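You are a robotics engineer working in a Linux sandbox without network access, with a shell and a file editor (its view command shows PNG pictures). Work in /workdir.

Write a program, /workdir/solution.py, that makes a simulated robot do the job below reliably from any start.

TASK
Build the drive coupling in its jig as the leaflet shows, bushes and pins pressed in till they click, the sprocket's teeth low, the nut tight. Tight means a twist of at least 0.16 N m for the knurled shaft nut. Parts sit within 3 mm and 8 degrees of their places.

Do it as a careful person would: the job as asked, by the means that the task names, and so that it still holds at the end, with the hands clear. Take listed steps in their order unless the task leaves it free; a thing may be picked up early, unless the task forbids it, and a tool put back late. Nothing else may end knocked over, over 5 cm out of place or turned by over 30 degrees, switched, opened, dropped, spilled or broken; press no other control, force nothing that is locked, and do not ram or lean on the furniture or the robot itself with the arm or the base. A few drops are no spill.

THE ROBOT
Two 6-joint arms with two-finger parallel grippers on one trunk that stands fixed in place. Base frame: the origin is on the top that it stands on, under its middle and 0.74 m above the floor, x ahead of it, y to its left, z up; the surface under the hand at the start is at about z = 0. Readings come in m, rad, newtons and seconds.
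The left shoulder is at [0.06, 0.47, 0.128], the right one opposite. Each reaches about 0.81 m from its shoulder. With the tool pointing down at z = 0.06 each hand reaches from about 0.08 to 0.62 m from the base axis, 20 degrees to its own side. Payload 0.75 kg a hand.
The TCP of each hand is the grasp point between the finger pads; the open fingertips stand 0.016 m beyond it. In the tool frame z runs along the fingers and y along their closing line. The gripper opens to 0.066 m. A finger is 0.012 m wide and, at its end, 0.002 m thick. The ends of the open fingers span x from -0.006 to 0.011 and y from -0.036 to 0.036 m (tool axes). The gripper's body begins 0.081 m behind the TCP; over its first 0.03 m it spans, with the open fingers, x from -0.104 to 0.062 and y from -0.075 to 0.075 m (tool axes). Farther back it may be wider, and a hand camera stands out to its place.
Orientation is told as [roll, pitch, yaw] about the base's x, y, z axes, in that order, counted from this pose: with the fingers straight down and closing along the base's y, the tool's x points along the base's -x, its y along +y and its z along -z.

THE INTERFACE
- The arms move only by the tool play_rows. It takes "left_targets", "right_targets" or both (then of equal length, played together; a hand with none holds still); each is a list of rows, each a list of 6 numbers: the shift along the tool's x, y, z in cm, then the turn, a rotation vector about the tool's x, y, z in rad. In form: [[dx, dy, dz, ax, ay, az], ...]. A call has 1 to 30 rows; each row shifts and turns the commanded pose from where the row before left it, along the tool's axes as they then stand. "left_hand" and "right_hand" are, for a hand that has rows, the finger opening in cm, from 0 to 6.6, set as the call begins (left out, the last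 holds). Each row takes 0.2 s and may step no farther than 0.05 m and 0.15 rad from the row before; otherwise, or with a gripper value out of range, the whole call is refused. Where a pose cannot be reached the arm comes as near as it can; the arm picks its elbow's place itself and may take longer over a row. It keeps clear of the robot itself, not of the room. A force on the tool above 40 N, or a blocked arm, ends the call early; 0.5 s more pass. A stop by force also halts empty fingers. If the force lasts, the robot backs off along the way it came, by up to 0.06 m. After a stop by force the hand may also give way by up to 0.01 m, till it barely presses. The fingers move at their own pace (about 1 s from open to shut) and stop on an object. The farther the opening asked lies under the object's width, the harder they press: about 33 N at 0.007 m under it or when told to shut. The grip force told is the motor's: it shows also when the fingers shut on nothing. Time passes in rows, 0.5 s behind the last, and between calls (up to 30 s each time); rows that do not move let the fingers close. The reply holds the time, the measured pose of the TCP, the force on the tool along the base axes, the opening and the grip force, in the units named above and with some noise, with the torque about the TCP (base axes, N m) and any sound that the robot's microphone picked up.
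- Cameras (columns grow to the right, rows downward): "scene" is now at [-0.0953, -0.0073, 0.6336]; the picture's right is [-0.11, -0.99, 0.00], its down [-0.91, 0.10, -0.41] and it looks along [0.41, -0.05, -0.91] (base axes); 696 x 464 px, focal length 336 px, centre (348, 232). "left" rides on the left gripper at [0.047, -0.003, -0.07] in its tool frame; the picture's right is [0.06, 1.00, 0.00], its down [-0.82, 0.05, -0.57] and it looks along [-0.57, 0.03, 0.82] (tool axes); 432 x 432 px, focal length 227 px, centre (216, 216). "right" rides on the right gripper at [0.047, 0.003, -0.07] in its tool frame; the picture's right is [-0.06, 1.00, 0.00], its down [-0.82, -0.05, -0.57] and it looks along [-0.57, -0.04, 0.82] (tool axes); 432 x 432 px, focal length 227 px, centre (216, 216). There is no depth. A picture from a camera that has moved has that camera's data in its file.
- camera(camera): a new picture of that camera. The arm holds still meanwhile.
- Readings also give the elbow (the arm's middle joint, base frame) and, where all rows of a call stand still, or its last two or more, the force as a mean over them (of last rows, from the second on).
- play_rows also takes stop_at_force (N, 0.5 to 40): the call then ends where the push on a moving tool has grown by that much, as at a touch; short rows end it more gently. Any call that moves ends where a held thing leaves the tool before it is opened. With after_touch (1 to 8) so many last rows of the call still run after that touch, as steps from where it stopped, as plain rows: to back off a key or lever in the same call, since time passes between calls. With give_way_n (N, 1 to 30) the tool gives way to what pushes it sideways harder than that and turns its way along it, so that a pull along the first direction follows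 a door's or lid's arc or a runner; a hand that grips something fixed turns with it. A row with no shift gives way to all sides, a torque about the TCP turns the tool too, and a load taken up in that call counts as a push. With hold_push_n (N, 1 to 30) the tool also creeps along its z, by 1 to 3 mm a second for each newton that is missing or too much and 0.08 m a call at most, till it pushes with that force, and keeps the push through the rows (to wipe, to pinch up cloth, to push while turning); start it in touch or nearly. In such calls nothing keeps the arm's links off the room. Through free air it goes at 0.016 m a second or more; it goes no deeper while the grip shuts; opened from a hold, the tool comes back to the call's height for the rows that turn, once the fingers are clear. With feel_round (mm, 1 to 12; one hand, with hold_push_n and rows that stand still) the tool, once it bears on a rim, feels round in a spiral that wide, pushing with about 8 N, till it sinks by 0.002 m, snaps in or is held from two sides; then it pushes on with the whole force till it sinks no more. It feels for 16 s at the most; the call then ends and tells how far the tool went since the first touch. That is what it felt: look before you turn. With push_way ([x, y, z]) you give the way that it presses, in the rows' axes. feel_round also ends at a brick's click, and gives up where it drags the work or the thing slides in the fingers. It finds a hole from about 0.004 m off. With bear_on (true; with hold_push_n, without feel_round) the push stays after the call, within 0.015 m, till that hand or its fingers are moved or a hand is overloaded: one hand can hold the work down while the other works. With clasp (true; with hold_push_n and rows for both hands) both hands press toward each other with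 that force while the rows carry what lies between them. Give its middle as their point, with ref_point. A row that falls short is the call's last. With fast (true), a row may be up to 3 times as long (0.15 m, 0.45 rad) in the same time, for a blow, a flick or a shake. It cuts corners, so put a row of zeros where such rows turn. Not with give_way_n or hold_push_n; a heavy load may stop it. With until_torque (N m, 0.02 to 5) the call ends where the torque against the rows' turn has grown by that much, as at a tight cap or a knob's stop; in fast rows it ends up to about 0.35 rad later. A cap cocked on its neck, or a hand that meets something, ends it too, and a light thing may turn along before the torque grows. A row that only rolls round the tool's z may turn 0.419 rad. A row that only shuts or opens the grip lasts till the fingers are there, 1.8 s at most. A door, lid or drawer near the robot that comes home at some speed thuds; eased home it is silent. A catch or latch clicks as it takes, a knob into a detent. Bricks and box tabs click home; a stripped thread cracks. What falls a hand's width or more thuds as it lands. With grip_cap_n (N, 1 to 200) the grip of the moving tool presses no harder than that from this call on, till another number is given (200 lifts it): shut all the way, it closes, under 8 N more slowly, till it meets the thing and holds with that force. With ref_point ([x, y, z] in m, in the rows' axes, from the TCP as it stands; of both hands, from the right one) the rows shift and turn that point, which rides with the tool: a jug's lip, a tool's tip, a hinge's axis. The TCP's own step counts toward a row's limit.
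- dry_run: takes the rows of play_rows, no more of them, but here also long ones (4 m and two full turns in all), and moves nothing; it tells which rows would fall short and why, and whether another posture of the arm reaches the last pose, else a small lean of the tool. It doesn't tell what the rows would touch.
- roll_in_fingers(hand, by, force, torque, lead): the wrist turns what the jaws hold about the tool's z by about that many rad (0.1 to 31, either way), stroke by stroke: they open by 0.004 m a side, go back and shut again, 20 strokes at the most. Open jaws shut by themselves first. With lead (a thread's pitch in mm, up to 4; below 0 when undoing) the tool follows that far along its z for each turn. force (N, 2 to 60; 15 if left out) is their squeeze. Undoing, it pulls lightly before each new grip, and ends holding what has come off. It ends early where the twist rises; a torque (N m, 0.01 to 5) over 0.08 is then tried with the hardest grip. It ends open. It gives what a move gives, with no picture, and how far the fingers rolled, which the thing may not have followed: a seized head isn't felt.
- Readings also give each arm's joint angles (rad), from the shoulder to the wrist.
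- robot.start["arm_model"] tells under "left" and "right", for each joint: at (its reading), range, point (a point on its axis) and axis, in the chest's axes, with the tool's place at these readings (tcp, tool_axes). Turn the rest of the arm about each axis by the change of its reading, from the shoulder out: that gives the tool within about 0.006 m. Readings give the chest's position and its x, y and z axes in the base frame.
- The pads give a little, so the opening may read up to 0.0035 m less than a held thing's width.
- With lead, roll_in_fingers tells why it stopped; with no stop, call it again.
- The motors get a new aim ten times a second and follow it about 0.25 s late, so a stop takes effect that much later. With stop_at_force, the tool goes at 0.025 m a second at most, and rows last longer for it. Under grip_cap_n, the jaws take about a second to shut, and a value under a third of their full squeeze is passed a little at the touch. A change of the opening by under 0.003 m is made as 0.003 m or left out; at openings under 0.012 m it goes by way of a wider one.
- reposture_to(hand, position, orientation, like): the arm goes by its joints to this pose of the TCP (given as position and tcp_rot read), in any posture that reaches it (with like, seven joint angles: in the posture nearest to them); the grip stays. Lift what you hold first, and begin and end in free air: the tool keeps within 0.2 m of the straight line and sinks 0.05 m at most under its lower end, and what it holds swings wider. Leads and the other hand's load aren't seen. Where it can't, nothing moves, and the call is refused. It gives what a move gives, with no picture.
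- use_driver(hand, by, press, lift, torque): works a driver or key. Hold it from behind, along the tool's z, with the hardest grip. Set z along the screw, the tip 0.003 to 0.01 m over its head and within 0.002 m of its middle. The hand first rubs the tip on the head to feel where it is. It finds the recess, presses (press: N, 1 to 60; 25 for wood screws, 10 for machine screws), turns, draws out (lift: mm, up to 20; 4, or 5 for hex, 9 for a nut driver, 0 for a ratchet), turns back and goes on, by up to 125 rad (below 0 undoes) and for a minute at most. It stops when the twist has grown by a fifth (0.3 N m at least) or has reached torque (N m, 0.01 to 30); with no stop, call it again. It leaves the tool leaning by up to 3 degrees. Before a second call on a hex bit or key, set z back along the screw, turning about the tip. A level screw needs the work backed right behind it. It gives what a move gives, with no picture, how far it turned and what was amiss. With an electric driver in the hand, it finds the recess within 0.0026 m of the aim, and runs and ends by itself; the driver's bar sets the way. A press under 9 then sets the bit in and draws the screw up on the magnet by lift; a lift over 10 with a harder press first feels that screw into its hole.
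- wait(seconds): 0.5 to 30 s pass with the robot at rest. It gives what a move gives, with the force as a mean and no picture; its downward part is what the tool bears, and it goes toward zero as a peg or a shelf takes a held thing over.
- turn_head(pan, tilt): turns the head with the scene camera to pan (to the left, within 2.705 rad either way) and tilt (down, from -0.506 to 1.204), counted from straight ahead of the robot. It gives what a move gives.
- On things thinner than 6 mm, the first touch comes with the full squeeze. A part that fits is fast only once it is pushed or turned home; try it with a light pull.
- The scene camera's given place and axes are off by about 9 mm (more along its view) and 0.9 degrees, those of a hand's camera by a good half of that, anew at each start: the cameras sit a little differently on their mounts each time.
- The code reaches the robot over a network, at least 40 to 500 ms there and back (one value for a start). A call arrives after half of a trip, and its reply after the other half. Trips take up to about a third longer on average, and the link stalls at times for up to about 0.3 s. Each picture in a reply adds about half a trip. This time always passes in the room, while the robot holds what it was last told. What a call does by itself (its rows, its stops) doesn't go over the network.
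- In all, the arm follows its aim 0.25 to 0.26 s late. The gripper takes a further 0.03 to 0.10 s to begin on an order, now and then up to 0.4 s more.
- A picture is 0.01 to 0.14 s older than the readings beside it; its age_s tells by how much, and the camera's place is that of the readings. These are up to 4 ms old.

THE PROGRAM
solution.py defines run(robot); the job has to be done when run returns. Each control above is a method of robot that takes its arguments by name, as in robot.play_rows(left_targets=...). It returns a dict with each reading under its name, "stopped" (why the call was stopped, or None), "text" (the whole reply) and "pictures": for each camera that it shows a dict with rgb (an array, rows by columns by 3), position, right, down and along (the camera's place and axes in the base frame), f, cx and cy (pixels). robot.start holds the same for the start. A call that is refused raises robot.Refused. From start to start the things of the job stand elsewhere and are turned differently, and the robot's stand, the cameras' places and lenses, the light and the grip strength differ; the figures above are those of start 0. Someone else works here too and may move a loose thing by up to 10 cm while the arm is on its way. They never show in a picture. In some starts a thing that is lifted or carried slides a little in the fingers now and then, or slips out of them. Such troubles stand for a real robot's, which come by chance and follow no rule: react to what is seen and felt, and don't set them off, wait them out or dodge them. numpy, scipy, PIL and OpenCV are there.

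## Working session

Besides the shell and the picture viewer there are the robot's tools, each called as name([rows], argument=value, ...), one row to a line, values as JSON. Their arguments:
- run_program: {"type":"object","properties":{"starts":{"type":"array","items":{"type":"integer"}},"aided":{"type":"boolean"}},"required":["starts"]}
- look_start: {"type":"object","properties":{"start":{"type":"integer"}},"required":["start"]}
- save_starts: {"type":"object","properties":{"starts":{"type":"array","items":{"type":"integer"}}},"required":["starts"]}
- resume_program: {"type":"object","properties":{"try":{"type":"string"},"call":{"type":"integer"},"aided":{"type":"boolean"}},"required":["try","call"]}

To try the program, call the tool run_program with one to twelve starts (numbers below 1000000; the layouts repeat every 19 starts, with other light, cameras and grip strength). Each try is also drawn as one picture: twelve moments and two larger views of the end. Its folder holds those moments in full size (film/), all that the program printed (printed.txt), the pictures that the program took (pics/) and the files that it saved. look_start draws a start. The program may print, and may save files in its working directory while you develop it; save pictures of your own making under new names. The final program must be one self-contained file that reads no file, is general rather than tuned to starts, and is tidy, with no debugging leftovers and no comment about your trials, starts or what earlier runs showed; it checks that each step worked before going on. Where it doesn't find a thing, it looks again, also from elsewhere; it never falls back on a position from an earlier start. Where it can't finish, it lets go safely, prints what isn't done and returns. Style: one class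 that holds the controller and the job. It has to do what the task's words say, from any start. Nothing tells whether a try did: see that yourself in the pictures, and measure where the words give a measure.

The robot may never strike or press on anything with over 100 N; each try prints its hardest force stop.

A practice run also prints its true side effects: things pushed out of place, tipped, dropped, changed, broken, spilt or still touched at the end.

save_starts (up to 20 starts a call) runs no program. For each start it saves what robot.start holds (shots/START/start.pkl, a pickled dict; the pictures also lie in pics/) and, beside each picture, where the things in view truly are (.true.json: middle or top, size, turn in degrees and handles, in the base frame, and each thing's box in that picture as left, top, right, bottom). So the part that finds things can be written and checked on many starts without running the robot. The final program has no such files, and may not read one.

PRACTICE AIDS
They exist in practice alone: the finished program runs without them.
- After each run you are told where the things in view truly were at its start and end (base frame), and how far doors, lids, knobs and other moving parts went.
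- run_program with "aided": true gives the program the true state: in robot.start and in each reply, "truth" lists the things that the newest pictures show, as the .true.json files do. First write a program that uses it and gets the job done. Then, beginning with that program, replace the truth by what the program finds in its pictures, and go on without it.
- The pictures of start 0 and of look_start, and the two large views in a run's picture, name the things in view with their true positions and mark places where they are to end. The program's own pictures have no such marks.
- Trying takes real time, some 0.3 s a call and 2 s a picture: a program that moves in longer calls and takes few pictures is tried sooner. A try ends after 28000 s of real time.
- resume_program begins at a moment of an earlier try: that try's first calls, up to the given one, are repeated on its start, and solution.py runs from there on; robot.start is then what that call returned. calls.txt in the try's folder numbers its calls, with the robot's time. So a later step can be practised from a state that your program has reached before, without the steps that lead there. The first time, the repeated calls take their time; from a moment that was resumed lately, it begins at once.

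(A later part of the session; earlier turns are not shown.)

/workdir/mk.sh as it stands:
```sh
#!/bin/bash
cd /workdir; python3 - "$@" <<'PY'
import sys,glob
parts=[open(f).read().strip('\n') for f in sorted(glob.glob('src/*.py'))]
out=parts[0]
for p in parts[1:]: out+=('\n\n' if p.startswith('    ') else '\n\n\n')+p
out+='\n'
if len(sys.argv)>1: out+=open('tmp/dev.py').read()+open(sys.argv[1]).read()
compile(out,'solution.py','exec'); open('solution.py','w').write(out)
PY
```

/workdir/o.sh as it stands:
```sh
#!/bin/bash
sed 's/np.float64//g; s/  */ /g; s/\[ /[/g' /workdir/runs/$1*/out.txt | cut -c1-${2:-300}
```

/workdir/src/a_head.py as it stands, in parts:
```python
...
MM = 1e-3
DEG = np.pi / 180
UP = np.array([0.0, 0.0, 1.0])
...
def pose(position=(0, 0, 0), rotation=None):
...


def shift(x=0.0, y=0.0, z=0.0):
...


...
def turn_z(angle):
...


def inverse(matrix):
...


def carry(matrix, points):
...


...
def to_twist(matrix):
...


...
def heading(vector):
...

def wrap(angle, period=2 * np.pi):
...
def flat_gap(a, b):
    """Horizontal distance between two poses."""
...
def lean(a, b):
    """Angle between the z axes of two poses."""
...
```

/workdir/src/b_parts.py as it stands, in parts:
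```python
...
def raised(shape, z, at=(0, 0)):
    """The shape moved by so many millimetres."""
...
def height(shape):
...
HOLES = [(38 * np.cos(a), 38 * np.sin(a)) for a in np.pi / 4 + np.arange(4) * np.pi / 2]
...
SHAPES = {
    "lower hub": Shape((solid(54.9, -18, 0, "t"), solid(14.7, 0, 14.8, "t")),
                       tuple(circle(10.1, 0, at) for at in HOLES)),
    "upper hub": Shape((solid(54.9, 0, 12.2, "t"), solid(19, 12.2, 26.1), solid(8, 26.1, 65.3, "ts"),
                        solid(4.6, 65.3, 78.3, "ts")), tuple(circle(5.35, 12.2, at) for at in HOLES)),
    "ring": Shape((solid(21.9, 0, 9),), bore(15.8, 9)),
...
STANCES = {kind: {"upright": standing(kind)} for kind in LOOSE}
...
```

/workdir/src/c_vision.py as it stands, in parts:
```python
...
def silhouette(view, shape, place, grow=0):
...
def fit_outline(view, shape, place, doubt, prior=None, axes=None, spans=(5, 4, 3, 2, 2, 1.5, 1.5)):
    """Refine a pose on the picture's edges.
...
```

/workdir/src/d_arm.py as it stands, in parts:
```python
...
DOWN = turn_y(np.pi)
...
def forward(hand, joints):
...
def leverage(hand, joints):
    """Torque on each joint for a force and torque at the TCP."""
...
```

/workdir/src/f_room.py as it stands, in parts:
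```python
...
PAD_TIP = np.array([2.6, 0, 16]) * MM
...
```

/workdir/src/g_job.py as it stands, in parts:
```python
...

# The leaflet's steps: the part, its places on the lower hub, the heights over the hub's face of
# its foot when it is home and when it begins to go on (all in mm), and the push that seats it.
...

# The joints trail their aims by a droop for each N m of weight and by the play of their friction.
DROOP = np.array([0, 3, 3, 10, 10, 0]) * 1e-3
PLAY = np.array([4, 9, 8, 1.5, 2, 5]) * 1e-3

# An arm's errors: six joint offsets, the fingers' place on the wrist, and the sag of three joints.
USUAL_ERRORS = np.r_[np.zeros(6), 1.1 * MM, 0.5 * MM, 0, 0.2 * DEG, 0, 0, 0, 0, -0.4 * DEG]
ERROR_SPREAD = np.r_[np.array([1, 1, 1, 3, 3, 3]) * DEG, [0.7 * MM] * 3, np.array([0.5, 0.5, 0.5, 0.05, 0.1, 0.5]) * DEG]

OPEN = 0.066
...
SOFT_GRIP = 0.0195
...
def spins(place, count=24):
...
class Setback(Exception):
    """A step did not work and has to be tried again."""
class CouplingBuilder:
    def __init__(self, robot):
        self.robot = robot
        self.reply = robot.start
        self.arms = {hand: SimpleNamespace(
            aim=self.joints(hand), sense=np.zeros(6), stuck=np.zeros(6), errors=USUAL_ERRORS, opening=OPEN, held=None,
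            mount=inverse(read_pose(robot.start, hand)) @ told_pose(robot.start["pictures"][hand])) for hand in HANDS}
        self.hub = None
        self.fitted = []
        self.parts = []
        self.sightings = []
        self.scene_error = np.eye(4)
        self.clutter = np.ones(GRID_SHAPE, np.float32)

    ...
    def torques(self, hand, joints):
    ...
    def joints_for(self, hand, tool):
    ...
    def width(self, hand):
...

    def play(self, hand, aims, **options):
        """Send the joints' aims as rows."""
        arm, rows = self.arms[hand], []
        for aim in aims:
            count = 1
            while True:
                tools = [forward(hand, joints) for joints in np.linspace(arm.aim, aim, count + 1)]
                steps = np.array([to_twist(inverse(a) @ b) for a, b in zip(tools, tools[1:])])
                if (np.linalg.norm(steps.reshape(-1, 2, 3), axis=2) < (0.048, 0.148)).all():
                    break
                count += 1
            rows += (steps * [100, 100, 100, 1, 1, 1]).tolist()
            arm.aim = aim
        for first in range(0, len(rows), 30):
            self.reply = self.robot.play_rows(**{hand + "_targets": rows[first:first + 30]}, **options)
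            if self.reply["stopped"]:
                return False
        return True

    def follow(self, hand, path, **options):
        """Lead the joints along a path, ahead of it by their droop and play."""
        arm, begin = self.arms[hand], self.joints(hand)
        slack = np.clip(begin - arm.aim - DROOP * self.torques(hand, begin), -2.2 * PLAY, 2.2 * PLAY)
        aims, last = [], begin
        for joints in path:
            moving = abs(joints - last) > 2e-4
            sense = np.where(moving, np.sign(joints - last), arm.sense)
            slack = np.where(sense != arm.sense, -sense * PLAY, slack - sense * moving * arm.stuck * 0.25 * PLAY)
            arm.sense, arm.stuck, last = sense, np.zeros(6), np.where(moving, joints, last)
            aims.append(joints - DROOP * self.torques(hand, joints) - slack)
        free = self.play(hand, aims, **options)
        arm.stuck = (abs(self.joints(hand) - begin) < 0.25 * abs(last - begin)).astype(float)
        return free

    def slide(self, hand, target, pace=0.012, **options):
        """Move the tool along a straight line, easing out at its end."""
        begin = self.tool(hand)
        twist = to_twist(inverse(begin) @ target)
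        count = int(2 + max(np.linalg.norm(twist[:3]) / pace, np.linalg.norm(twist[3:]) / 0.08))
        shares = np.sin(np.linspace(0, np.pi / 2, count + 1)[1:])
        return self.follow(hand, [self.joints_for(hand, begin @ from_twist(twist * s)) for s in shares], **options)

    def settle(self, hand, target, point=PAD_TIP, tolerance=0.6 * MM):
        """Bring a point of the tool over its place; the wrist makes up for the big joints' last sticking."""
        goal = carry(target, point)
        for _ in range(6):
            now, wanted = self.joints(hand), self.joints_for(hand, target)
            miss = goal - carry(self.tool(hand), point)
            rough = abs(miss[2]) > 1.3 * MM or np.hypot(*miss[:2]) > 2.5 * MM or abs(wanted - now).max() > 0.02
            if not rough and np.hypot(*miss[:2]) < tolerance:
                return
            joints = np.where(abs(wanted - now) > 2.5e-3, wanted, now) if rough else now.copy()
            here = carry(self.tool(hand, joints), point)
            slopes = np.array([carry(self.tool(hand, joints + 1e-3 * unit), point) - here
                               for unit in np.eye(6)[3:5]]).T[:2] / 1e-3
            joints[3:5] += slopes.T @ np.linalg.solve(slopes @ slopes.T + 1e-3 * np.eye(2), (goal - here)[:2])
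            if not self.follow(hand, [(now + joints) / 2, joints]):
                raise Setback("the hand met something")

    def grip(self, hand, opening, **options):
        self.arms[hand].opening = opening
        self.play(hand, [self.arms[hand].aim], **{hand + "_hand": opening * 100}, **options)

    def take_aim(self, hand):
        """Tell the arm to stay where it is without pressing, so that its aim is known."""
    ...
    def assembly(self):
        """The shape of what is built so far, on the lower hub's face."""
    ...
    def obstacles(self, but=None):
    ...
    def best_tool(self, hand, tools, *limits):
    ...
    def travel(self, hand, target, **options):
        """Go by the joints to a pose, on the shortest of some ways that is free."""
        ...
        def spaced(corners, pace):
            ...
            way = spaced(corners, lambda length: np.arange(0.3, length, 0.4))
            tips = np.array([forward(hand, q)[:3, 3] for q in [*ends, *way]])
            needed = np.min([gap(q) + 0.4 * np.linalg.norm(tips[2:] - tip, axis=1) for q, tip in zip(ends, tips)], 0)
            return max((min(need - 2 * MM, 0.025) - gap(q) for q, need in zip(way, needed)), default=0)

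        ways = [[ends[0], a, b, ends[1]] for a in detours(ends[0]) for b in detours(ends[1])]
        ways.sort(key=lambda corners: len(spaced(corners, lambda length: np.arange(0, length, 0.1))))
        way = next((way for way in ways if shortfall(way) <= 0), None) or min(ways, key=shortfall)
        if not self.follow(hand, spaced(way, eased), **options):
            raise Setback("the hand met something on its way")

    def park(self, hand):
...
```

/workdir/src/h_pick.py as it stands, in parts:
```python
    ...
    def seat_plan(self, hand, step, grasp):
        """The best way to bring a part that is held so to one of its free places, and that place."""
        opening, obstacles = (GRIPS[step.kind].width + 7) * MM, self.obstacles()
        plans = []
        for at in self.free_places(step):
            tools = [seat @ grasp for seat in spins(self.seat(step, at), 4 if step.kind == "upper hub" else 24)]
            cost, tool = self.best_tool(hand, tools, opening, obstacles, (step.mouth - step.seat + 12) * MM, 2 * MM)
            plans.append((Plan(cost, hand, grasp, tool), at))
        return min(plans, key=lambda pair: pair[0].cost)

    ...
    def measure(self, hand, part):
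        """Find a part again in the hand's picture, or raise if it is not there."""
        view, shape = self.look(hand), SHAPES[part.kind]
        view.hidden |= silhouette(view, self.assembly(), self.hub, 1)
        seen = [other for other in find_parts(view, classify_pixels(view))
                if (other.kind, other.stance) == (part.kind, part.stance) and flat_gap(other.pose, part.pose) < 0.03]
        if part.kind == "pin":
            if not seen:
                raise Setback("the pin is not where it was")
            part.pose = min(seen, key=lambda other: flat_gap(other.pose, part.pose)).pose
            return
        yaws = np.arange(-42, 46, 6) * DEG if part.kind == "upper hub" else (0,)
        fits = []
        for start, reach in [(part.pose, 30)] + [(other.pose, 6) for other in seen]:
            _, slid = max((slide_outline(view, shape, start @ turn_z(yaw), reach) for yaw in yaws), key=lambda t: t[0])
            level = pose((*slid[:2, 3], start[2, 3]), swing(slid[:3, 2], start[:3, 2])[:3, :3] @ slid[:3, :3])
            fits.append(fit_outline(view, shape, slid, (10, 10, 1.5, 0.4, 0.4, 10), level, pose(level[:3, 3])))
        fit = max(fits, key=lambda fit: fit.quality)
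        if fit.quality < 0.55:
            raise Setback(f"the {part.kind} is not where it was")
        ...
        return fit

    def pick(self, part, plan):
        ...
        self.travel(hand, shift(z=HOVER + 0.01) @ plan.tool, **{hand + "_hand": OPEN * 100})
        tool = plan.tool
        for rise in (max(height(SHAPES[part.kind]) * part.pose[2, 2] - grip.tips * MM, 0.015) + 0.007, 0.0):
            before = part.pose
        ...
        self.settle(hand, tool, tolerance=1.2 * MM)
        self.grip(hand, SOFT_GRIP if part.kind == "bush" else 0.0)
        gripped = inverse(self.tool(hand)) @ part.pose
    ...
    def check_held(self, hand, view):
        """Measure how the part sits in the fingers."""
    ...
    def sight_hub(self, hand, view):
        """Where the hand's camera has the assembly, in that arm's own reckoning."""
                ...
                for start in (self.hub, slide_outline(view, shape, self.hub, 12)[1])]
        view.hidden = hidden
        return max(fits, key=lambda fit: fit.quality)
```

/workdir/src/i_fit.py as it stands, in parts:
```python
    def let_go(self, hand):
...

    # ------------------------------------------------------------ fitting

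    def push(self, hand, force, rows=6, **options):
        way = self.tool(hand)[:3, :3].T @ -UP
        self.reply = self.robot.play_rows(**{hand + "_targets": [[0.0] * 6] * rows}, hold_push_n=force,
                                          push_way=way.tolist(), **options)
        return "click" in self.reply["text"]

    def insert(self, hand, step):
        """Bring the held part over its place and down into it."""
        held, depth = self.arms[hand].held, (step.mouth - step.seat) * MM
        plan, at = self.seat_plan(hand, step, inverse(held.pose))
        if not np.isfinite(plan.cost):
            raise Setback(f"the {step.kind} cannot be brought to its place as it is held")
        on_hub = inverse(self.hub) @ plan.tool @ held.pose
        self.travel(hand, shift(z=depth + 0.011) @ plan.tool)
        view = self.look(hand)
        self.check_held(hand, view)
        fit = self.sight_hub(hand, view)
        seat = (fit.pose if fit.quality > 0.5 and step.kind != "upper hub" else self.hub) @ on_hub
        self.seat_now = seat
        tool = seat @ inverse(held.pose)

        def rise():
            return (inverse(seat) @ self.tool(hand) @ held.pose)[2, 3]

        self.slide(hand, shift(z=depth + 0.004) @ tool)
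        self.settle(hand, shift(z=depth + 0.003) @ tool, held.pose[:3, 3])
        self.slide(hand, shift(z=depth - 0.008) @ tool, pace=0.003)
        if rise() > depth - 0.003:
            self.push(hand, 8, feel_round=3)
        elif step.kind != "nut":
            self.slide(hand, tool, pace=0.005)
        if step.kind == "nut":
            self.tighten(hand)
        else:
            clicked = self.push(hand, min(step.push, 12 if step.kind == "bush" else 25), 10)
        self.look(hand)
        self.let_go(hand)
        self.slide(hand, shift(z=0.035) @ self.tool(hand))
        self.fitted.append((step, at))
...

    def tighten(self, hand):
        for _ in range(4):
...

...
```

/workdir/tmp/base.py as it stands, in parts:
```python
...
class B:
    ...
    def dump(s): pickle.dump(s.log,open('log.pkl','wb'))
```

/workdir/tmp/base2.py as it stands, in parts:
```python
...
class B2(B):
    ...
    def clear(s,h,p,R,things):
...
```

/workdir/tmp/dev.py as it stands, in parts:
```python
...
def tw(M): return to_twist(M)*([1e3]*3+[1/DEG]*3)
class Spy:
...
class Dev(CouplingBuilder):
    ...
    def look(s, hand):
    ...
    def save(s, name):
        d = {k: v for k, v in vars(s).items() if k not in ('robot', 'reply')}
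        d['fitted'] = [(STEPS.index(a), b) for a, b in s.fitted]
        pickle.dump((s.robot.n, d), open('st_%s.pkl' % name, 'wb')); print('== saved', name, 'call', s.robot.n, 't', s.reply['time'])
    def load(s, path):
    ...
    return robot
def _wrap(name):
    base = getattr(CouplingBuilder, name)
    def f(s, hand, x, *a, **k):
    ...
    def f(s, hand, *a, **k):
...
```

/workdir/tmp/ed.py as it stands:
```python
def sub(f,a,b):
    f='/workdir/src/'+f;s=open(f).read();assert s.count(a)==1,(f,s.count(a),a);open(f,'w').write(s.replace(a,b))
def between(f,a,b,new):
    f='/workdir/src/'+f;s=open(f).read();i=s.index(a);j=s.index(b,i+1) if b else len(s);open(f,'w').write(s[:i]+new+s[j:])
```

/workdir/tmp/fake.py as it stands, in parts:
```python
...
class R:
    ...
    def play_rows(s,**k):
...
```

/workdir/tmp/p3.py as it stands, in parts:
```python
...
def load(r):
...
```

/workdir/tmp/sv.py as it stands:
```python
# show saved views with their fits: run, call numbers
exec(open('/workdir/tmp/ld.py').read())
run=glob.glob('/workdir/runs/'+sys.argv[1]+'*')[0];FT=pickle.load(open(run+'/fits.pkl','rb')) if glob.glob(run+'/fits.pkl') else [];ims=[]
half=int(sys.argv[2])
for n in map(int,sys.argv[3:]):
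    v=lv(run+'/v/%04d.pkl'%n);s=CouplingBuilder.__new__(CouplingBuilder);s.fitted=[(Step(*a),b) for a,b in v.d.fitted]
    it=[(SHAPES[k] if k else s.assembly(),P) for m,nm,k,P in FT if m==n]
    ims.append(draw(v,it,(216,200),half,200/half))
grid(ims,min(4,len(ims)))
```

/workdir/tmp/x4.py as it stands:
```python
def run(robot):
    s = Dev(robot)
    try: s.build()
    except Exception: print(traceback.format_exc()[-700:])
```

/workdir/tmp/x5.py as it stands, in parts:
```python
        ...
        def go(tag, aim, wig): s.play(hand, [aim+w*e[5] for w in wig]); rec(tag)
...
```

View /workdir/tmp/a.png

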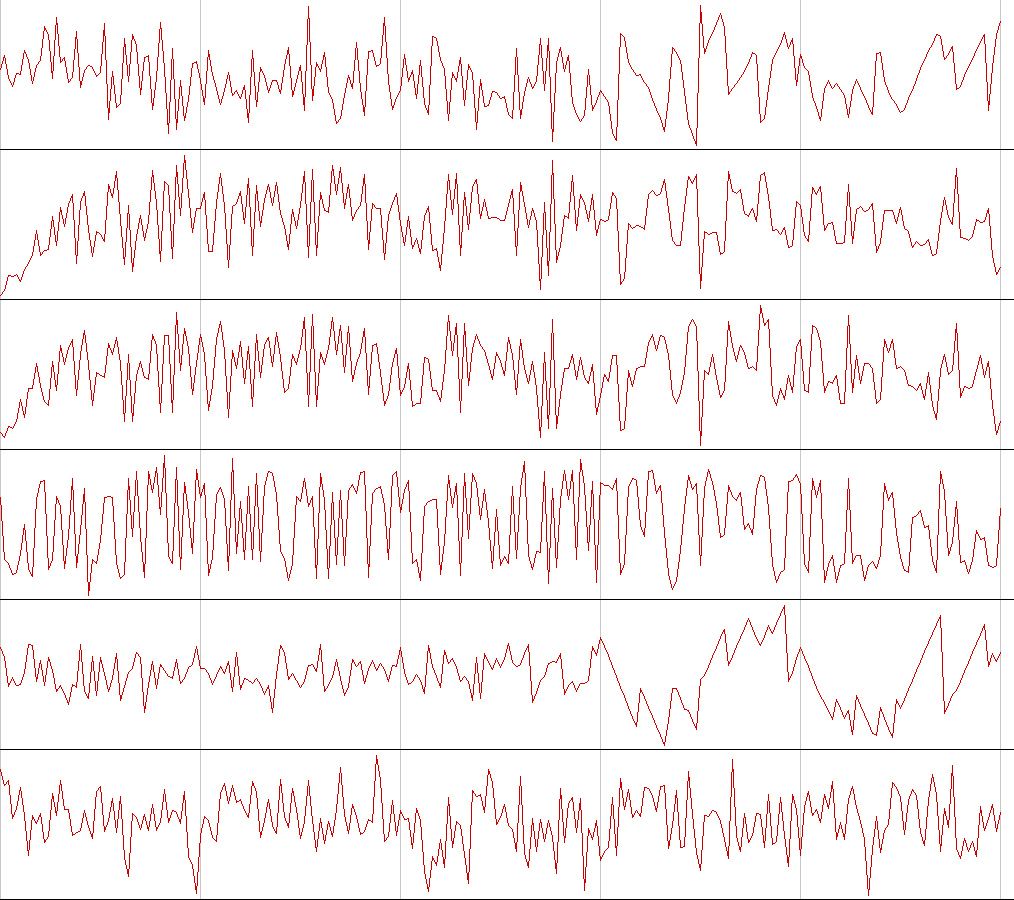

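```bash
cd /workdir; ./o.sh 016 120 | grep -E "^##|check_held" | head -22 | cut -c1-70 | tr '\n' '|'; python3 - <<'E'
import pickle,glob
FT=pickle.load(open(glob.glob('/workdir/runs/016*/fits.pkl')[0],'rb'))
print([(n,k) for n,nm,k,P in FT if nm=='check_held'])
E
```

```text
## ring left cost 2.7 lean 0 [0.47 0.05] ov 0.86 None cpu 0.3| check_held 57 q 0.82 [0.1 0.3 0.1 0.5 -1.3 -0.1]| check_held 59 q 0.79 [0.3 -0.3 -0.6 -0.4 1.8 -0.1]|## bush left cost 0.0 lean 0 [0.2 0.24] ov 0.90 None cpu 1.2| check_held 80 q 0.62 [-1.1 -0.1 1.4 0. -0.3 0. ]| check_held 82 q 0.49 [0.1 0.1 0.4 -0. 0.4 -0.1]|## bush left cost 0.0 lean 0 [0.2 0.14] ov 0.86 None cpu 1.0| check_held 125 q 0.59 [-1. -0. 1.5 -0. -0.5 0. ]| check_held 127 q 0.56 [0.2 -0.2 -0.3 -0. 0.4 0.2]|## bush left cost 0.0 lean 0 [0.26 0.31] ov 0.90 None cpu 0.6| check_held 169 q 0.59 [-1. 0.4 1. -0.1 -0.6 0.3]| check_held 171 q 0.38 [-0.4 -0.3 0.3 0.1 0.2 -0.1]|## bush left cost 0.0 lean 0 [0.21 0.34] ov 0.91 None cpu 0.3| check_held 208 q 0.56 [-1.1 0.3 1.5 -0. -1. -0.2]| check_held 210 q 0.56 [-0. 0. 0.3 0.1 1.5 -0. ]|## upper hub left cost 0.0 lean 0 [0.39 0.21] ov 0.97 None cpu 0.2| check_held 253 q 0.76 [-0.1 0.2 -0. -0.3 -1. -0.3]| check_held 255 q 0.78 [0. 0. 0. 0. 0.1 0. ]|## pin right cost 1.5 lean 22 [0.3 -0.29] ov 0.89 None cpu 0.6| check_held 280 q 0.32 [4.1 -1.3 1. 0.1 -0.2 2.6]| check_held 282 q 0.49 [-1.8 0.3 -1.2 -0. 0.4 -0.3]|## pin right cost 1.8 lean 22 [0.38 -0.08] ov 0.84 None cpu 0.5|[(57, 'ring'), (59, 'ring'), (80, 'bush'), (82, 'bush'), (125, 'bush'), (127, 'bush'), (169, 'bush'), (171, 'bush'), (208, 'bush'), (210, 'bush'), (253, 'upper hub'), (255, 'upper hub'), (280, 'pin'), (282, 'pin'), (318, 'pin'), (337, 'pin'), (354, 'pin'), (370, 'pin')]
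```

```bash
cd /workdir; python3 tmp/sv.py 016 90 80 127 255 276 280 282 318 337
```

```text
(no output)
```

View /workdir/tmp/a.png

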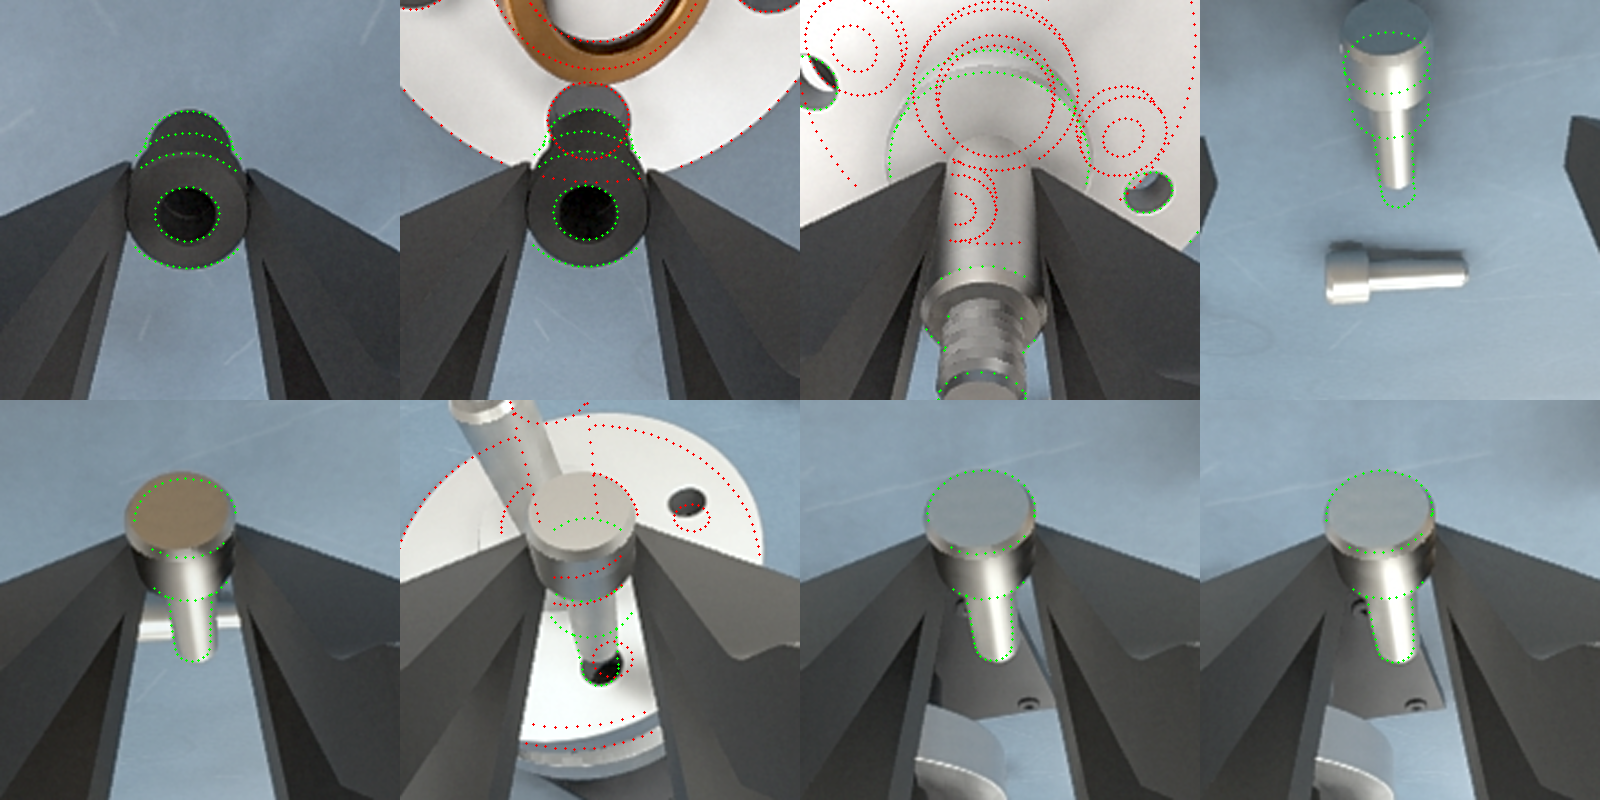

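```bash
cd /workdir; cat > tmp/e1.py <<'E'
exec(open('/workdir/tmp/ed.py').read())
between('g_job.py','    def play(self','    def follow(self','''    def play(self, hand, aims, **options):
        """Send the joints' aims as rows."""
        arm, rows = self.arms[hand], []
        for aim in aims:
            count = 1
            while True:
                tools = [forward(hand, joints) for joints in np.linspace(arm.aim, aim, count + 1)]
                steps = np.array([to_twist(inverse(a) @ b) for a, b in zip(tools, tools[1:])])
                if (np.linalg.norm(steps.reshape(-1, 2, 3), axis=2) < (0.048, 0.148)).all():
                    break
                count += 1
            rows += (steps * [100, 100, 100, 1, 1, 1]).tolist()
            arm.aim = aim
        for first in range(0, len(rows), 30):
            self.reply = self.robot.play_rows(**{hand + "_targets": rows[first:first + 30]}, **options)
            self.sounds += [sound for sound in [self.reply.get("heard")] if sound]
            reason = self.reply["stopped"]
            if reason:
                self.take_aim(hand)
                raise Setback(f"the {hand} arm was stopped: {reason}")

    def rock(self, hand, aims):
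        """Play small steps while rocking the hand, as the arm overlooks them otherwise."""
        self.play(hand, [aim + ROCK * (-1) ** i for i, aim in enumerate(aims)] + [aims[-1]])

''')
sub('g_job.py','''        free = self.play(hand, aims, **options)
        arm.stuck = (abs(self.joints(hand) - begin) < 0.25 * abs(last - begin)).astype(float)
        return free
''','''        self.play(hand, aims, **options)
        arm.stuck = (abs(self.joints(hand) - begin) < 0.25 * abs(last - begin)).astype(float)
''')
sub('g_job.py','        return self.follow(hand, [self.joints_for(hand, begin','        self.follow(hand, [self.joints_for(hand, begin')
sub('g_job.py','''        if not self.follow(hand, spaced(way, eased), **options):
            raise Setback("the hand met something on its way")
''','''        self.follow(hand, spaced(way, eased), **options)
''')
between('g_job.py','    def settle(self','    def grip(self','''    def fine_turns(self, hand, point, way):
        """The turns of shoulder, forearm and wrist that move a point of the tool by a small way."""
        joints, turns = self.joints(hand), np.zeros(6)
        here = carry(self.tool(hand, joints), point)
        slopes = np.array([carry(self.tool(hand, joints + 1e-3 * unit), point) - here
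                           for unit in np.eye(6)[FINE]]).T / 1e-3
        turns[FINE] = slopes.T @ np.linalg.solve(slopes @ slopes.T + 1e-4 * np.eye(3), way)
        return turns

    def home_in(self, hand, target, point=PAD_TIP, gap=0.0, run_up=8 * MM, pace=1.6 * MM):
        """Bring a point of the tool down to a gap over its place.

        The joints that stick most are set first and then left slack. The shoulder alone lowers
        the hand, and the wrist keeps it on its line.
        """
        arm, goal = self.arms[hand], carry(target, point)
        start = self.joints_for(hand, target) + self.fine_turns(hand, point, (gap + run_up) * UP)
        for _ in range(4):
            now = self.joints(hand)
            off = abs(start - now) > NEAR_ENOUGH
            if not off.any():
                break
            self.follow(hand, [now + share * off * (start - now) for share in (0.4, 0.75, 0.93, 1)])
        now = self.joints(hand)
        aim = np.r_[(now - DROOP * self.torques(hand, now) + 0.7 * PLAY * [0, 1, 0, 0, 0, 0])[:3], arm.aim[3:]]
        arm.sense = np.array([0, 1.0, 0, 0, 0, 0])
        for count in range(14):
            miss = goal + gap * UP - carry(self.tool(hand), point)
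            if count > 1 and miss[2] > -0.7 * MM and np.hypot(*miss[:2]) < 1.2 * MM + 0.1 * MM * count:
                return
            gain = max(1 / (count + 1.2), 0.3)
            aim = aim + self.fine_turns(hand, point, np.r_[gain * miss[:2], np.clip(miss[2], -pace, 0)])
            self.rock(hand, [aim, aim])
        raise Setback("the hand is held up")

    def push(self, hand, target, force):
        """Press down on a pose with the shoulder and the elbow, so that the wrist does not shove sideways."""
        arm = self.arms[hand]
        joints = self.joints_for(hand, shift(z=(self.tool(hand) - target)[2, 3]) @ target)
        load = -force * leverage(hand, joints)[:, 2] * [0, 1, 1, 0, 0, 0]
        aim = joints + DROOP * (load - self.torques(hand, joints)) + 0.6 * PLAY * np.sign(load)
        self.play(hand, np.linspace(arm.aim, aim, 6)[[1, 2, 3, 4, 5, 5]])
        arm.sense = np.zeros(6)

''')
sub('g_job.py','''PLAY = np.array([4, 9, 8, 1.5, 2, 5]) * 1e-3
''','''PLAY = np.array([4, 9, 8, 1.5, 2, 5]) * 1e-3
NEAR_ENOUGH = np.array([4, 7, 6, 15, 15, 7]) * 1e-3
ROCK = np.array([0, 0, 0, 0, 0, 0.013])
FINE = [1, 3, 4]
''')
sub('g_job.py','''        self.sightings = []
''','''        self.sightings = []
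        self.sounds = []
''')
between('g_job.py','# The leaflet\'s steps','# The joints trail','''# The leaflet's steps: the part, its places on the lower hub, and the heights over the hub's face
# of its foot when it is home, when it begins to fit, and when it clears all (in mm).
Step = namedtuple("Step", "kind places seat mouth clear")
MIDDLE = [(0, 0)]
STEPS = (
    Step("ring", MIDDLE, 0, 15, 15),
    Step("bush", HOLES, -16.5, 0, 0),
    Step("upper hub", MIDDLE, 9, 15, 15),
    Step("pin", HOLES, -13, 21, 21),
    Step("bearing", MIDDLE, 35, 74, 87),
    Step("collar", MIDDLE, 46, 74, 87),
    Step("sprocket", MIDDLE, 60, 74, 87),
    Step("nut", MIDDLE, 76, 87, 87),
)
PUSH_FITS = ("bush", "pin")

''')
sub('h_pick.py','(step.mouth - step.seat + 12) * MM','(step.clear - step.seat + 12) * MM')
sub('h_pick.py','''            part.pose = min(seen, key=lambda other: flat_gap(other.pose, part.pose)).pose
            return
''','''            place = min(seen, key=lambda other: flat_gap(other.pose, part.pose)).pose
            level = place @ inverse(STANCES["pin"]["lying"])
            fits = [fit_outline(view, shape, level @ shift(x=along * MM) @ inverse(level) @ place,
                                (10, 0.3, 0.2, 0.1, 0.1, 0.5), place, level, spans=(3, 2, 2, 1.5))
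                    for along in np.arange(-4, 9, 1.5)]
            fit = max(fits, key=lambda fit: fit.quality)
            part.pose = fit.pose
            return fit
''')
between('h_pick.py','''        tool = plan.tool
        for rise''','''        self.grip(hand, SOFT_GRIP''','''        tool, opening = plan.tool, min((grip.width + 14) * MM, OPEN)
        for rise in (max(height(SHAPES[part.kind]) * part.pose[2, 2] - grip.tips * MM, 0.015) + 0.007, None):
            before = part.pose
            self.measure(hand, part)
            turn = wrap(heading(part.pose[:3, 2]) - heading(before[:3, 2])) if part.stance == "lying" else 0.0
            if abs(turn) > 0.5:
                raise Setback(f"the {part.kind} lies the other way")
            tool = pose(part.pose[:3, 3]) @ turn_z(turn) @ pose(-before[:3, 3]) @ tool
            if rise:
                self.slide(hand, shift(z=rise) @ tool)
        self.grip(hand, opening)
        self.home_in(hand, tool, run_up=10 * MM, pace=3 * MM)
''')
between('i_fit.py','    # ------------------------------------------------------------ fitting','    def tighten(','''    # ------------------------------------------------------------ fitting

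    def rise(self, hand, seat):
        """How high the held part's foot is over a seat."""
        return (self.tool(hand) @ self.arms[hand].held.pose - seat)[2, 3]

    def line_up(self, hand, step):
        """Bring the held part over its place and see both in one picture; give the seat and which place it is."""
        held = self.arms[hand].held
        plan, at = self.seat_plan(hand, step, inverse(held.pose))
        if not np.isfinite(plan.cost):
            raise Setback(f"the {step.kind} cannot be brought to its place as it is held")
        on_hub = inverse(self.hub) @ plan.tool @ held.pose
        self.travel(hand, shift(z=(step.clear - step.seat + 13) * MM) @ plan.tool)
        view = self.look(hand)
        self.check_held(hand, view)
        return (self.hub if step.kind == "upper hub" else self.sight_hub(hand, view)) @ on_hub, at

    def feel_in(self, hand, step, seat):
        """Set the held part lightly on its mouth, and stir it in widening circles till it drops in."""
        arm, mouth = self.arms[hand], (step.mouth - step.seat) * MM
        foot, tool = arm.held.pose[:3, 3], shift(z=mouth) @ seat @ inverse(arm.held.pose)
        if step.clear > step.mouth:
            self.slide(hand, shift(z=(step.clear - step.mouth + 4) * MM) @ tool)
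        self.home_in(hand, tool, foot, gap=1.5 * MM)
        aim = arm.aim + self.fine_turns(hand, foot, (mouth - self.rise(hand, seat) - 4 * MM) * UP)
        self.rock(hand, np.linspace(arm.aim, aim, 9)[1:])
        for size in (0.8 * MM, 1.6 * MM, 2.5 * MM, 3.5 * MM):
            if self.rise(hand, seat) < mouth - 2.2 * MM:
                break
            aim = aim + self.fine_turns(hand, foot, -0.7 * MM * UP)
            self.rock(hand, [aim + self.fine_turns(hand, foot, size * turn_z(angle)[:3, 0])
                             for angle in np.arange(20) * np.pi / 6] + [aim])
        return self.rise(hand, seat) < mouth - 2.2 * MM

    def sink(self, hand, seat):
        """Lower the held part in short steps till it is home or held up."""
        tool, stalls = seat @ inverse(self.arms[hand].held.pose), 0
        while stalls < 2:
            rise = self.rise(hand, seat)
            self.slide(hand, shift(z=max(rise - 5 * MM, -2 * MM)) @ tool, pace=0.002)
            stalls = stalls + 1 if self.rise(hand, seat) > rise - MM else 0
            if self.rise(hand, seat) < 0.5 * MM:
                break

    def insert(self, hand, step):
        """Put the held part into its place and make sure that it is home."""
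        for _ in range(3):
            seat, at = self.line_up(hand, step)
            if step.kind == "nut":
                self.feel_in(hand, step, seat)
                self.tighten(hand)
                break
            if self.feel_in(hand, step, seat):
                self.sink(hand, seat)
                break
            self.slide(hand, shift(z=0.015) @ self.tool(hand))
        else:
            raise Setback(f"the {step.kind} does not go in")
        self.sounds.clear()
        self.let_go(hand)
        self.slide(hand, shift(z=0.035) @ self.tool(hand))
        rise = self.inspect(hand, step, at)
        if step.kind in PUSH_FITS:
            self.press(hand, step, at, rise)
            rise = self.inspect(hand, step, at)
        self.fitted.append((step, at))

    def inspect(self, hand, step, at):
        """How high a part that was let go stands over its seat; None if it is not seen there."""
        view, part, below = self.look(hand), SHAPES[step.kind], self.assembly()
        hidden = view.hidden.copy()
        for z in (0, 0.01, 0.02):
            view.hidden |= silhouette(view, part, shift(z=z) @ self.seat(step, at), 2)
        hub = self.sight_hub(hand, view) if step.kind != "upper hub" else self.hub
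        view.hidden = hidden
        seat = hub @ inverse(self.hub) @ self.seat(step, at)
        fits = []
        for z in np.arange(0, step.clear - step.seat + 3, 2):
            blockers = raised(below, -step.seat - z, -np.array(at)).solids
            shape = part._replace(solids=part.solids + tuple(s._replace(edges="") for s in blockers))
            fits.append(fit_outline(view, shape, seat @ shift(z=z * MM), (0.4, 0.4, 3, 1, 1, 1), spans=(3, 2, 2, 1.5)))
        fit = max(fits, key=lambda fit: fit.quality)
        self.last_fit = fit
        return (fit.pose - seat)[2, 3] if fit.quality > 0.4 else None

    def press(self, hand, step, at, rise):
        """Press a bush or a pin home with the fingertips."""
        opening = 0.014 if step.kind == "bush" else 0.004
        top = self.seat(step, at) @ shift(z=height(SHAPES[step.kind]))
        tools = [spun @ DOWN @ pose(-PAD_TIP) for spun in spins(top)]
        tool = self.best_tool(hand, tools, opening, self.obstacles(), 0.03, 3 * MM)[1]
        rise = max(rise or 0.012, 0)
        self.travel(hand, shift(z=rise + 0.02) @ tool)
        self.grip(hand, opening)
        self.home_in(hand, shift(z=rise) @ tool, gap=2 * MM, run_up=6 * MM, pace=2.5 * MM)
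        for force in (5, 10, 15, 20, 24, 28):
            self.push(hand, tool, force)
            print("   push", force, (carry(self.tool(hand), PAD_TIP) - carry(tool, PAD_TIP)) * 1e3, self.reply[hand + "_wrist_force"], self.sounds)
            if self.sounds:
                break
        self.push(hand, tool, 0)
        self.slide(hand, shift(z=0.035) @ tool)
        self.grip(hand, 0.05)

''')
sub('h_pick.py','''        view.hidden = hidden
        return max(fits, key=lambda fit: fit.quality)''','''        view.hidden = hidden
        fit = self.last_fit = max(fits, key=lambda fit: fit.quality)
        if fit.quality < 0.5:
            return self.hub
        self.hub = self.hub @ turn_z(heading((inverse(self.hub) @ fit.pose)[:3, 0]))
        return fit.pose''')
E
python3 tmp/e1.py
python3 - <<'E'
s=open('/workdir/tmp/dev.py').read()
i=s.index('def _wrap(name)')
s=s[:i]+'''
def P(*a): print('  ', *a)
def _note(s, name, kind, after):
    s.robot.fits.append((s.robot.n, name, kind, after)); pickle.dump(s.robot.fits, open('fits.pkl', 'wb'))
def _diff(before, after, R=None):
    F = pose(before[:3, 3], R); return tw(inverse(F) @ after @ inverse(before) @ F).round(1)
def hook(f):
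    name = f.__name__[1:]; base = getattr(CouplingBuilder, name)
    setattr(Dev, name, lambda s, *a, **k: f(s, lambda: base(s, *a, **k), *a, **k))
@hook
def _measure(s, go, hand, part):
    b = part.pose
    try: r = go()
    except Setback as e: P('measure', s.robot.n, 'FAIL', e); raise
    _note(s, 'measure', part.kind, part.pose); P('measure', s.robot.n, 'q %.2f' % r.quality, _diff(b, part.pose)[[0, 1, 2, 5]]); return r
@hook
def _check_held(s, go, hand, view):
    h = s.arms[hand].held; b = s.tool(hand) @ h.pose; r = go(); _note(s, 'held', h.kind, r.pose)
    P('held', s.robot.n, 'q %.2f' % r.quality, _diff(b, r.pose, s.tool(hand)[:3, :3])); return r
@hook
def _sight_hub(s, go, hand, view):
    b = s.hub; r = go(); _note(s, 'hub', None, s.last_fit.pose); P('hub', s.robot.n, 'q %.2f' % s.last_fit.quality, _diff(b, s.last_fit.pose)); return r
@hook
def _inspect(s, go, hand, step, at):
    r = go(); _note(s, 'inspect', step.kind, s.last_fit.pose); P('inspect', s.robot.n, 'q %.2f' % s.last_fit.quality, 'rise', r and round(r * 1e3, 1), _diff(s.seat(step, at), s.last_fit.pose)); return r
Spy.fits = []
@hook
def _grip(s, go, hand, opening, **k):
    go()
    if s.reply[hand + '_grasp_force'] > 1: P('grip', s.robot.n, s.width(hand), s.reply[hand + '_grasp_force'], 'tip z %.1f' % (carry(s.tool(hand), PAD_TIP)[2] * 1e3))
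def _foot(s, hand):
    d = (s.tool(hand) @ s.arms[hand].held.pose - s.seat_now)[:3, 3] * 1e3
    return '(%.1f %.1f %.1f F%.0f)' % (*d, s.reply[hand + '_wrist_force'][2])
@hook
def _play(s, go, hand, aims, **k):
    go()
    if s.trace is not None and s.arms[hand].held: s.trace.append(_foot(s, hand))
Dev.trace = None
def _traced(s, go, hand, seat, name):
    s.seat_now = seat; s.trace = []
    try: return go()
    finally: P(name, s.robot.n, ' '.join(s.trace), 'w', s.width(hand), 'lean %.1f' % (lean(s.tool(hand) @ s.arms[hand].held.pose, seat) / DEG) if s.arms[hand].held else ''); s.trace = None
@hook
def _feel_in(s, go, hand, step, seat): return _traced(s, go, hand, shift(z=(step.mouth - step.seat) * MM) @ seat, 'feel')
@hook
def _sink(s, go, hand, seat): return _traced(s, go, hand, seat, 'sink')
@hook
def _attempt(s, go, step):
    s.tag = step.kind; go(); s.save('%02d' % len(s.fitted))
@hook
def _choose(s, go, step):
    t = time.process_time(); part, take, put = r = go()
    print('##', step.kind, take.hand, 'cost %.1f' % take.cost, 'lean %.0f' % (lean(take.tool, DOWN) / DEG), part.pose[:2, 3], 'ov %.2f' % part.overlap, ('put', put.tool[:2, 3]) if put else '', 'cpu %.1f' % (time.process_time() - t)); return r
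'''
s=s.replace("; print('== saved', name, 'call', s.robot.n, 't', s.reply['time'])","; print('==', name, 'call', s.robot.n)")
open('/workdir/tmp/dev.py','w').write(s)
E
./mk.sh tmp/x4.py; cat tmp/fake.py | head -40
```

```text
# offline smoke test with a kinematic stand-in that replays parked scene pictures
import sys,pickle,numpy as np,os,glob,json,cv2
os.makedirs('/tmp/fk',exist_ok=True);os.chdir('/tmp/fk');G={};exec(open('/workdir/solution.py').read(),G);globals().update(G)
n=int(sys.argv[1])
class R:
    class Refused(Exception): pass
    def __init__(s):
        s.start=pickle.load(open(f'/workdir/shots/{n}/start.pkl','rb'));s.T={h:read_pose(s.start,h) for h in HANDS};s.t=0
        s.scene=[l[2]['pictures']['scene'] for l in pickle.load(open(f'/workdir/runs/007_start{n}/log.pkl','rb')) if l[0]=='camera' and 'scene' in l[2]['pictures']][0]
    def rep(s):
        r=dict(s.start,time=s.t,stopped=None,text='')
        for h in HANDS: r[h+'_position']=s.T[h][:3,3];r[h+'_tcp_rot']=Rotation.from_matrix((s.T[h]@DOWN)[:3,:3]).as_euler('xyz')
        return r
    def play_rows(s,**k):
        for h in HANDS:
            for r in k.get(h+'_targets',[]): s.T[h]=s.T[h]@from_twist(np.array(r)/[100,100,100,1,1,1]);s.t+=.2
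        s.t+=.5;return s.rep()
    def reposture_to(s,**k): return s.rep()
    turn_head=reposture_to
    def camera(s,camera): return {'pictures':{camera:s.scene if camera=='scene' else s.start['pictures'][camera]}}
import time;t=time.time();run(R());print('cpu',time.time()-t)
```

run_program(starts=[0,2], aided=true)

```text
start 0: the program ran to its end; ended at 181 s after 79 calls; force stops 0; side effects: none; picture: runs/020_start0/film.png
truly, at the start (base frame, m): bronze thrust ring middle [0.465, 0.053, 0.005], turned -46.0 degrees; upper coupling hub middle [0.386, 0.205, 0.039], turned 179.0 degrees; ball bearing middle [0.175, 0.0, 0.006], turned 164.0 degrees; brass distance collar middle [0.106, -0.12, 0.007], turned -110.0 degrees; chain sprocket middle [0.265, -0.163, 0.008], turned 26.0 degrees; rubber bush middle [0.196, 0.239, 0.012], turned 93.0 degrees; drive pin middle [0.249, -0.271, 0.007], turned -180.0 degrees; rubber bush middle [0.211, 0.342, 0.012], turned 84.0 degrees; drive pin middle [0.401, -0.081, 0.007], turned 104.0 degrees; rubber bush middle [0.262, 0.311, 0.012], turned 134.0 degrees; drive pin middle [0.4, 0.062, 0.007], turned 35.0 degrees; rubber bush middle [0.201, 0.142, 0.012], turned 103.0 degrees; drive pin middle [0.315, -0.294, 0.007], turned -137.0 degrees; knurled shaft nut middle [0.309, -0.442, 0.008], turned -56.0 degrees; pin block middle [0.39, -0.24, 0.015], turned -90.0 degrees; lower coupling hub middle [0.31, 0.0, 0.043], turned -90.0 degrees
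truly, at the end (base frame, m): bronze thrust ring middle [0.31, 0.0, 0.063], turned 82.0 degrees; upper coupling hub middle [0.386, 0.205, 0.039], turned 179.0 degrees; ball bearing middle [0.175, 0.0, 0.006], turned 164.0 degrees; brass distance collar middle [0.106, -0.12, 0.007], turned -110.0 degrees; chain sprocket middle [0.265, -0.163, 0.008], turned 26.0 degrees; rubber bush middle [0.196, 0.239, 0.012], turned 93.0 degrees; drive pin middle [0.249, -0.271, 0.007], turned -180.0 degrees; rubber bush middle [0.211, 0.342, 0.012], turned 84.0 degrees; drive pin middle [0.401, -0.081, 0.007], turned 104.0 degrees; rubber bush middle [0.262, 0.311, 0.012], turned 134.0 degrees; drive pin middle [0.4, 0.062, 0.007], turned 35.0 degrees; rubber bush middle [0.201, 0.142, 0.012], turned 103.0 degrees; drive pin middle [0.315, -0.294, 0.007], turned -137.0 degrees; knurled shaft nut middle [0.309, -0.442, 0.008], turned -56.0 degrees; lower coupling hub middle [0.31, 0.0, 0.043], turned -90.0 degrees; pin block middle [0.39, -0.24, 0.015], turned -90.0 degrees

start 2: the program ran to its end; ended at 222 s after 79 calls; force stops 0; side effects: none; picture: runs/020_start2/film.png
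truly, at the start (base frame, m): bronze thrust ring middle [0.317, 0.042, 0.005], turned 151.0 degrees; upper coupling hub middle [0.277, 0.433, 0.039], turned 49.0 degrees; ball bearing middle [0.319, 0.241, 0.006], turned 37.0 degrees; brass distance collar middle [0.291, -0.288, 0.007], turned -132.0 degrees; chain sprocket middle [0.103, -0.288, 0.008], turned 99.0 degrees; rubber bush middle [0.079, 0.213, 0.012], turned -134.0 degrees; drive pin middle [0.161, -0.118, 0.007], turned -72.0 degrees; rubber bush middle [0.099, 0.344, 0.012], turned -39.0 degrees; drive pin middle [0.176, -0.057, 0.007], turned 173.0 degrees; rubber bush middle [0.139, 0.203, 0.012], turned 156.0 degrees; drive pin middle [0.232, -0.156, 0.007], turned -48.0 degrees; rubber bush middle [0.049, 0.281, 0.012], turned 39.0 degrees; drive pin middle [0.185, -0.208, 0.007], turned 6.0 degrees; knurled shaft nut middle [0.124, -0.17, 0.008], turned 86.0 degrees; lower coupling hub middle [0.21, 0.1, 0.043], turned -90.0 degrees; leaflet middle [0.503, 0.121, 0.133], turned -84.0 degrees
truly, at the end (base frame, m): bronze thrust ring middle [0.21, 0.1, 0.063], turned 122.0 degrees; upper coupling hub middle [0.277, 0.433, 0.039], turned 49.0 degrees; ball bearing middle [0.319, 0.241, 0.006], turned 37.0 degrees; brass distance collar middle [0.291, -0.288, 0.007], turned -132.0 degrees; chain sprocket middle [0.103, -0.288, 0.008], turned 99.0 degrees; rubber bush middle [0.079, 0.213, 0.012], turned -134.0 degrees; drive pin middle [0.161, -0.118, 0.007], turned -72.0 degrees; rubber bush middle [0.099, 0.344, 0.012], turned -39.0 degrees; drive pin middle [0.176, -0.057, 0.007], turned 173.0 degrees; rubber bush middle [0.139, 0.203, 0.012], turned 156.0 degrees; drive pin middle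 [0.232, -0.156, 0.007], turned -48.0 degrees; rubber bush middle [0.049, 0.281, 0.012], turned 39.0 degrees; drive pin middle [0.185, -0.208, 0.007], turned 6.0 degrees; knurled shaft nut middle [0.124, -0.17, 0.008], turned 86.0 degrees; lower coupling hub middle [0.21, 0.1, 0.043], turned -90.0 degrees; pin block middle [0.29, -0.14, 0.015], turned -90.0 degrees
```

```bash
cd /workdir; ./o.sh 020 400 | grep -vE "^(sight|mount)"
```

```text
## ring left cost 2.7 lean 0 [0.47 0.05] ov 0.83 cpu 0.3
 measure 43 q 0.95 [-4.8 -3.4 0.2 0. ]
 measure 45 q 0.88 [0.2 0.2 0.6 0. ]
 grip 55 0.0429 33.2 tip z 1.4
 held 57 q 0.86 [-0. 0.2 -0.2 0.6 -0.6 -0. ]
 held 59 q 0.77 [0.2 -0.1 3. -0.2 1.4 0. ]
 hub 59 q 0.91 [-0.2 0.2 -0.5 -0. -0.2 -0.1]
 feel 71 (0.8 -0.5 9.2 F0) (-0.5 1.4 5.9 F0) (-0.2 0.6 9.9 F-6) (0.1 -1.5 10.2 F-1) (0.6 -0.7 10.1 F-0) (0.4 -0.2 9.0 F-0) (0.7 -1.2 8.8 F1) (0.6 0.0 6.2 F1) (0.6 -0.3 4.7 F2) (-1.1 0.8 1.2 F-1) (-0.3 0.4 -1.4 F0) (-0.3 0.3 -4.5 F1) w 0.0428 lean 0.4
 sink 75 (-0.4 0.5 4.5 F-1) (-0.3 0.6 1.7 F-1) (0.5 0.2 1.6 F-1) (0.2 -0.6 -0.0 F3) w 0.0428 lean 0.3
 hub 79 q 0.93 [-0.4 0.3 -0.5 -0. -0.2 0.2]
 inspect 79 q 0.80 rise -0.2 [-0.3 -0.1 -0.8 -0.5 -0.5 -0. ]
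~~~~~~~~~~~~^^^^^^
 File "solution.py", line 1401, in <lambda>
 setattr(Dev, name, lambda s, *a, **k: f(s, lambda: base(s, *a, **k), *a, **k))
 ~^^^^^^^^^^^^^^^^^^^^^^^^^^^^^^^^^^^^^^
 File "solution.py", line 1441, in _attempt
 s.tag = step.kind; go(); s.save('%02d' % len(s.fitted))
 ~~~~~~^^^^^^^^^^^^^^^^^^^^^^^^
 File "solution.py", line 1382, in save
 pickle.dump((s.robot.n, d), open('st_%s.pkl' % name, 'wb')); print('==', name, 'call', s.robot.n)
 ~~~~~~~~~~~^^^^^^^^^^^^^^^^^^^^^^^^^^^^^^^^^^^^^^^^^^^^^^^^
_pickle.PicklingError: Can't pickle <class '<run_path>.Fit'>: import of module '<run_path>' failed

 [41 play_rows] None right hand out of reach, approached as far as the arm can: row 10 (row 10: the arm would meet the robot's body; short by 0.005 m and 0.035 rad)
## ring left cost 1.5 lean 0 [0.31 0.04] ov 0.83 cpu 0.3
 measure 49 q 0.96 [1.2 -0.3 -1.1 -0. ]
 measure 51 q 0.95 [0.2 -0.6 1.1 0. ]
 grip 59 0.0428 32.9 tip z 0.9
 held 61 q 0.81 [0.2 -0. 0.9 0.5 -1.1 0. ]
 held 63 q 0.89 [0.6 -0. -1.4 -0.2 3.1 -0. ]
 hub 63 q 0.96 [-0.3 -0.3 -0.1 0. 0.1 0.2]
 feel 72 (2.2 0.0 10.4 F-1) (2.0 0.3 10.4 F-1) (0.6 0.4 10.3 F0) (0.3 0.2 8.1 F1) (-0.4 -0.5 6.9 F2) (-0.2 0.6 5.2 F-0) (0.3 0.5 3.1 F1) (0.2 -0.3 1.9 F1) (-0.0 0.5 -4.7 F-0) w 0.0428 lean 0.4
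 sink 75 (-0.0 -0.2 6.1 F3) (0.1 -0.0 1.1 F3) (0.7 -0.1 0.1 F10) w 0.0428 lean 0.2
 hub 79 q 0.97 [-0.1 -0.2 -0.2 -0. 0.1 -0.1]
 inspect 79 q 0.83 rise -0.1 [0.1 -0.3 -0.3 0. -0.1 -0. ]
~~~~~~~~~~~~^^^^^^
 File "solution.py", line 1401, in <lambda>
 setattr(Dev, name, lambda s, *a, **k: f(s, lambda: base(s, *a, **k), *a, **k))
 ~^^^^^^^^^^^^^^^^^^^^^^^^^^^^^^^^^^^^^^
 File "solution.py", line 1441, in _attempt
 s.tag = step.kind; go(); s.save('%02d' % len(s.fitted))
 ~~~~~~^^^^^^^^^^^^^^^^^^^^^^^^
 File "solution.py", line 1382, in save
 pickle.dump((s.robot.n, d), open('st_%s.pkl' % name, 'wb')); print('==', name, 'call', s.robot.n)
 ~~~~~~~~~~~^^^^^^^^^^^^^^^^^^^^^^^^^^^^^^^^^^^^^^^^^^^^^^^^
_pickle.PicklingError: Can't pickle <class '<run_path>.Fit'>: import of module '<run_path>' failed
```

```bash
cd /workdir; sed -i "s/if k not in ('robot', 'reply')}/if k not in ('robot', 'reply', 'last_fit')}/" tmp/dev.py; cat > tmp/e1.py <<'E'
exec(open('/workdir/tmp/ed.py').read())
sub('g_job.py','''                raise Setback(f"the {hand} arm was stopped: {reason}")
''','''                raise Setback(f"the {hand} arm was stopped: {reason}")
        if "out of reach" in self.reply["text"]:
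            self.take_aim(hand)
''')
E
python3 tmp/e1.py; sed -i 's/\[-700:\]/[-450:]/' tmp/x4.py; ./mk.sh tmp/x4.py
```

```text
(no output)
```

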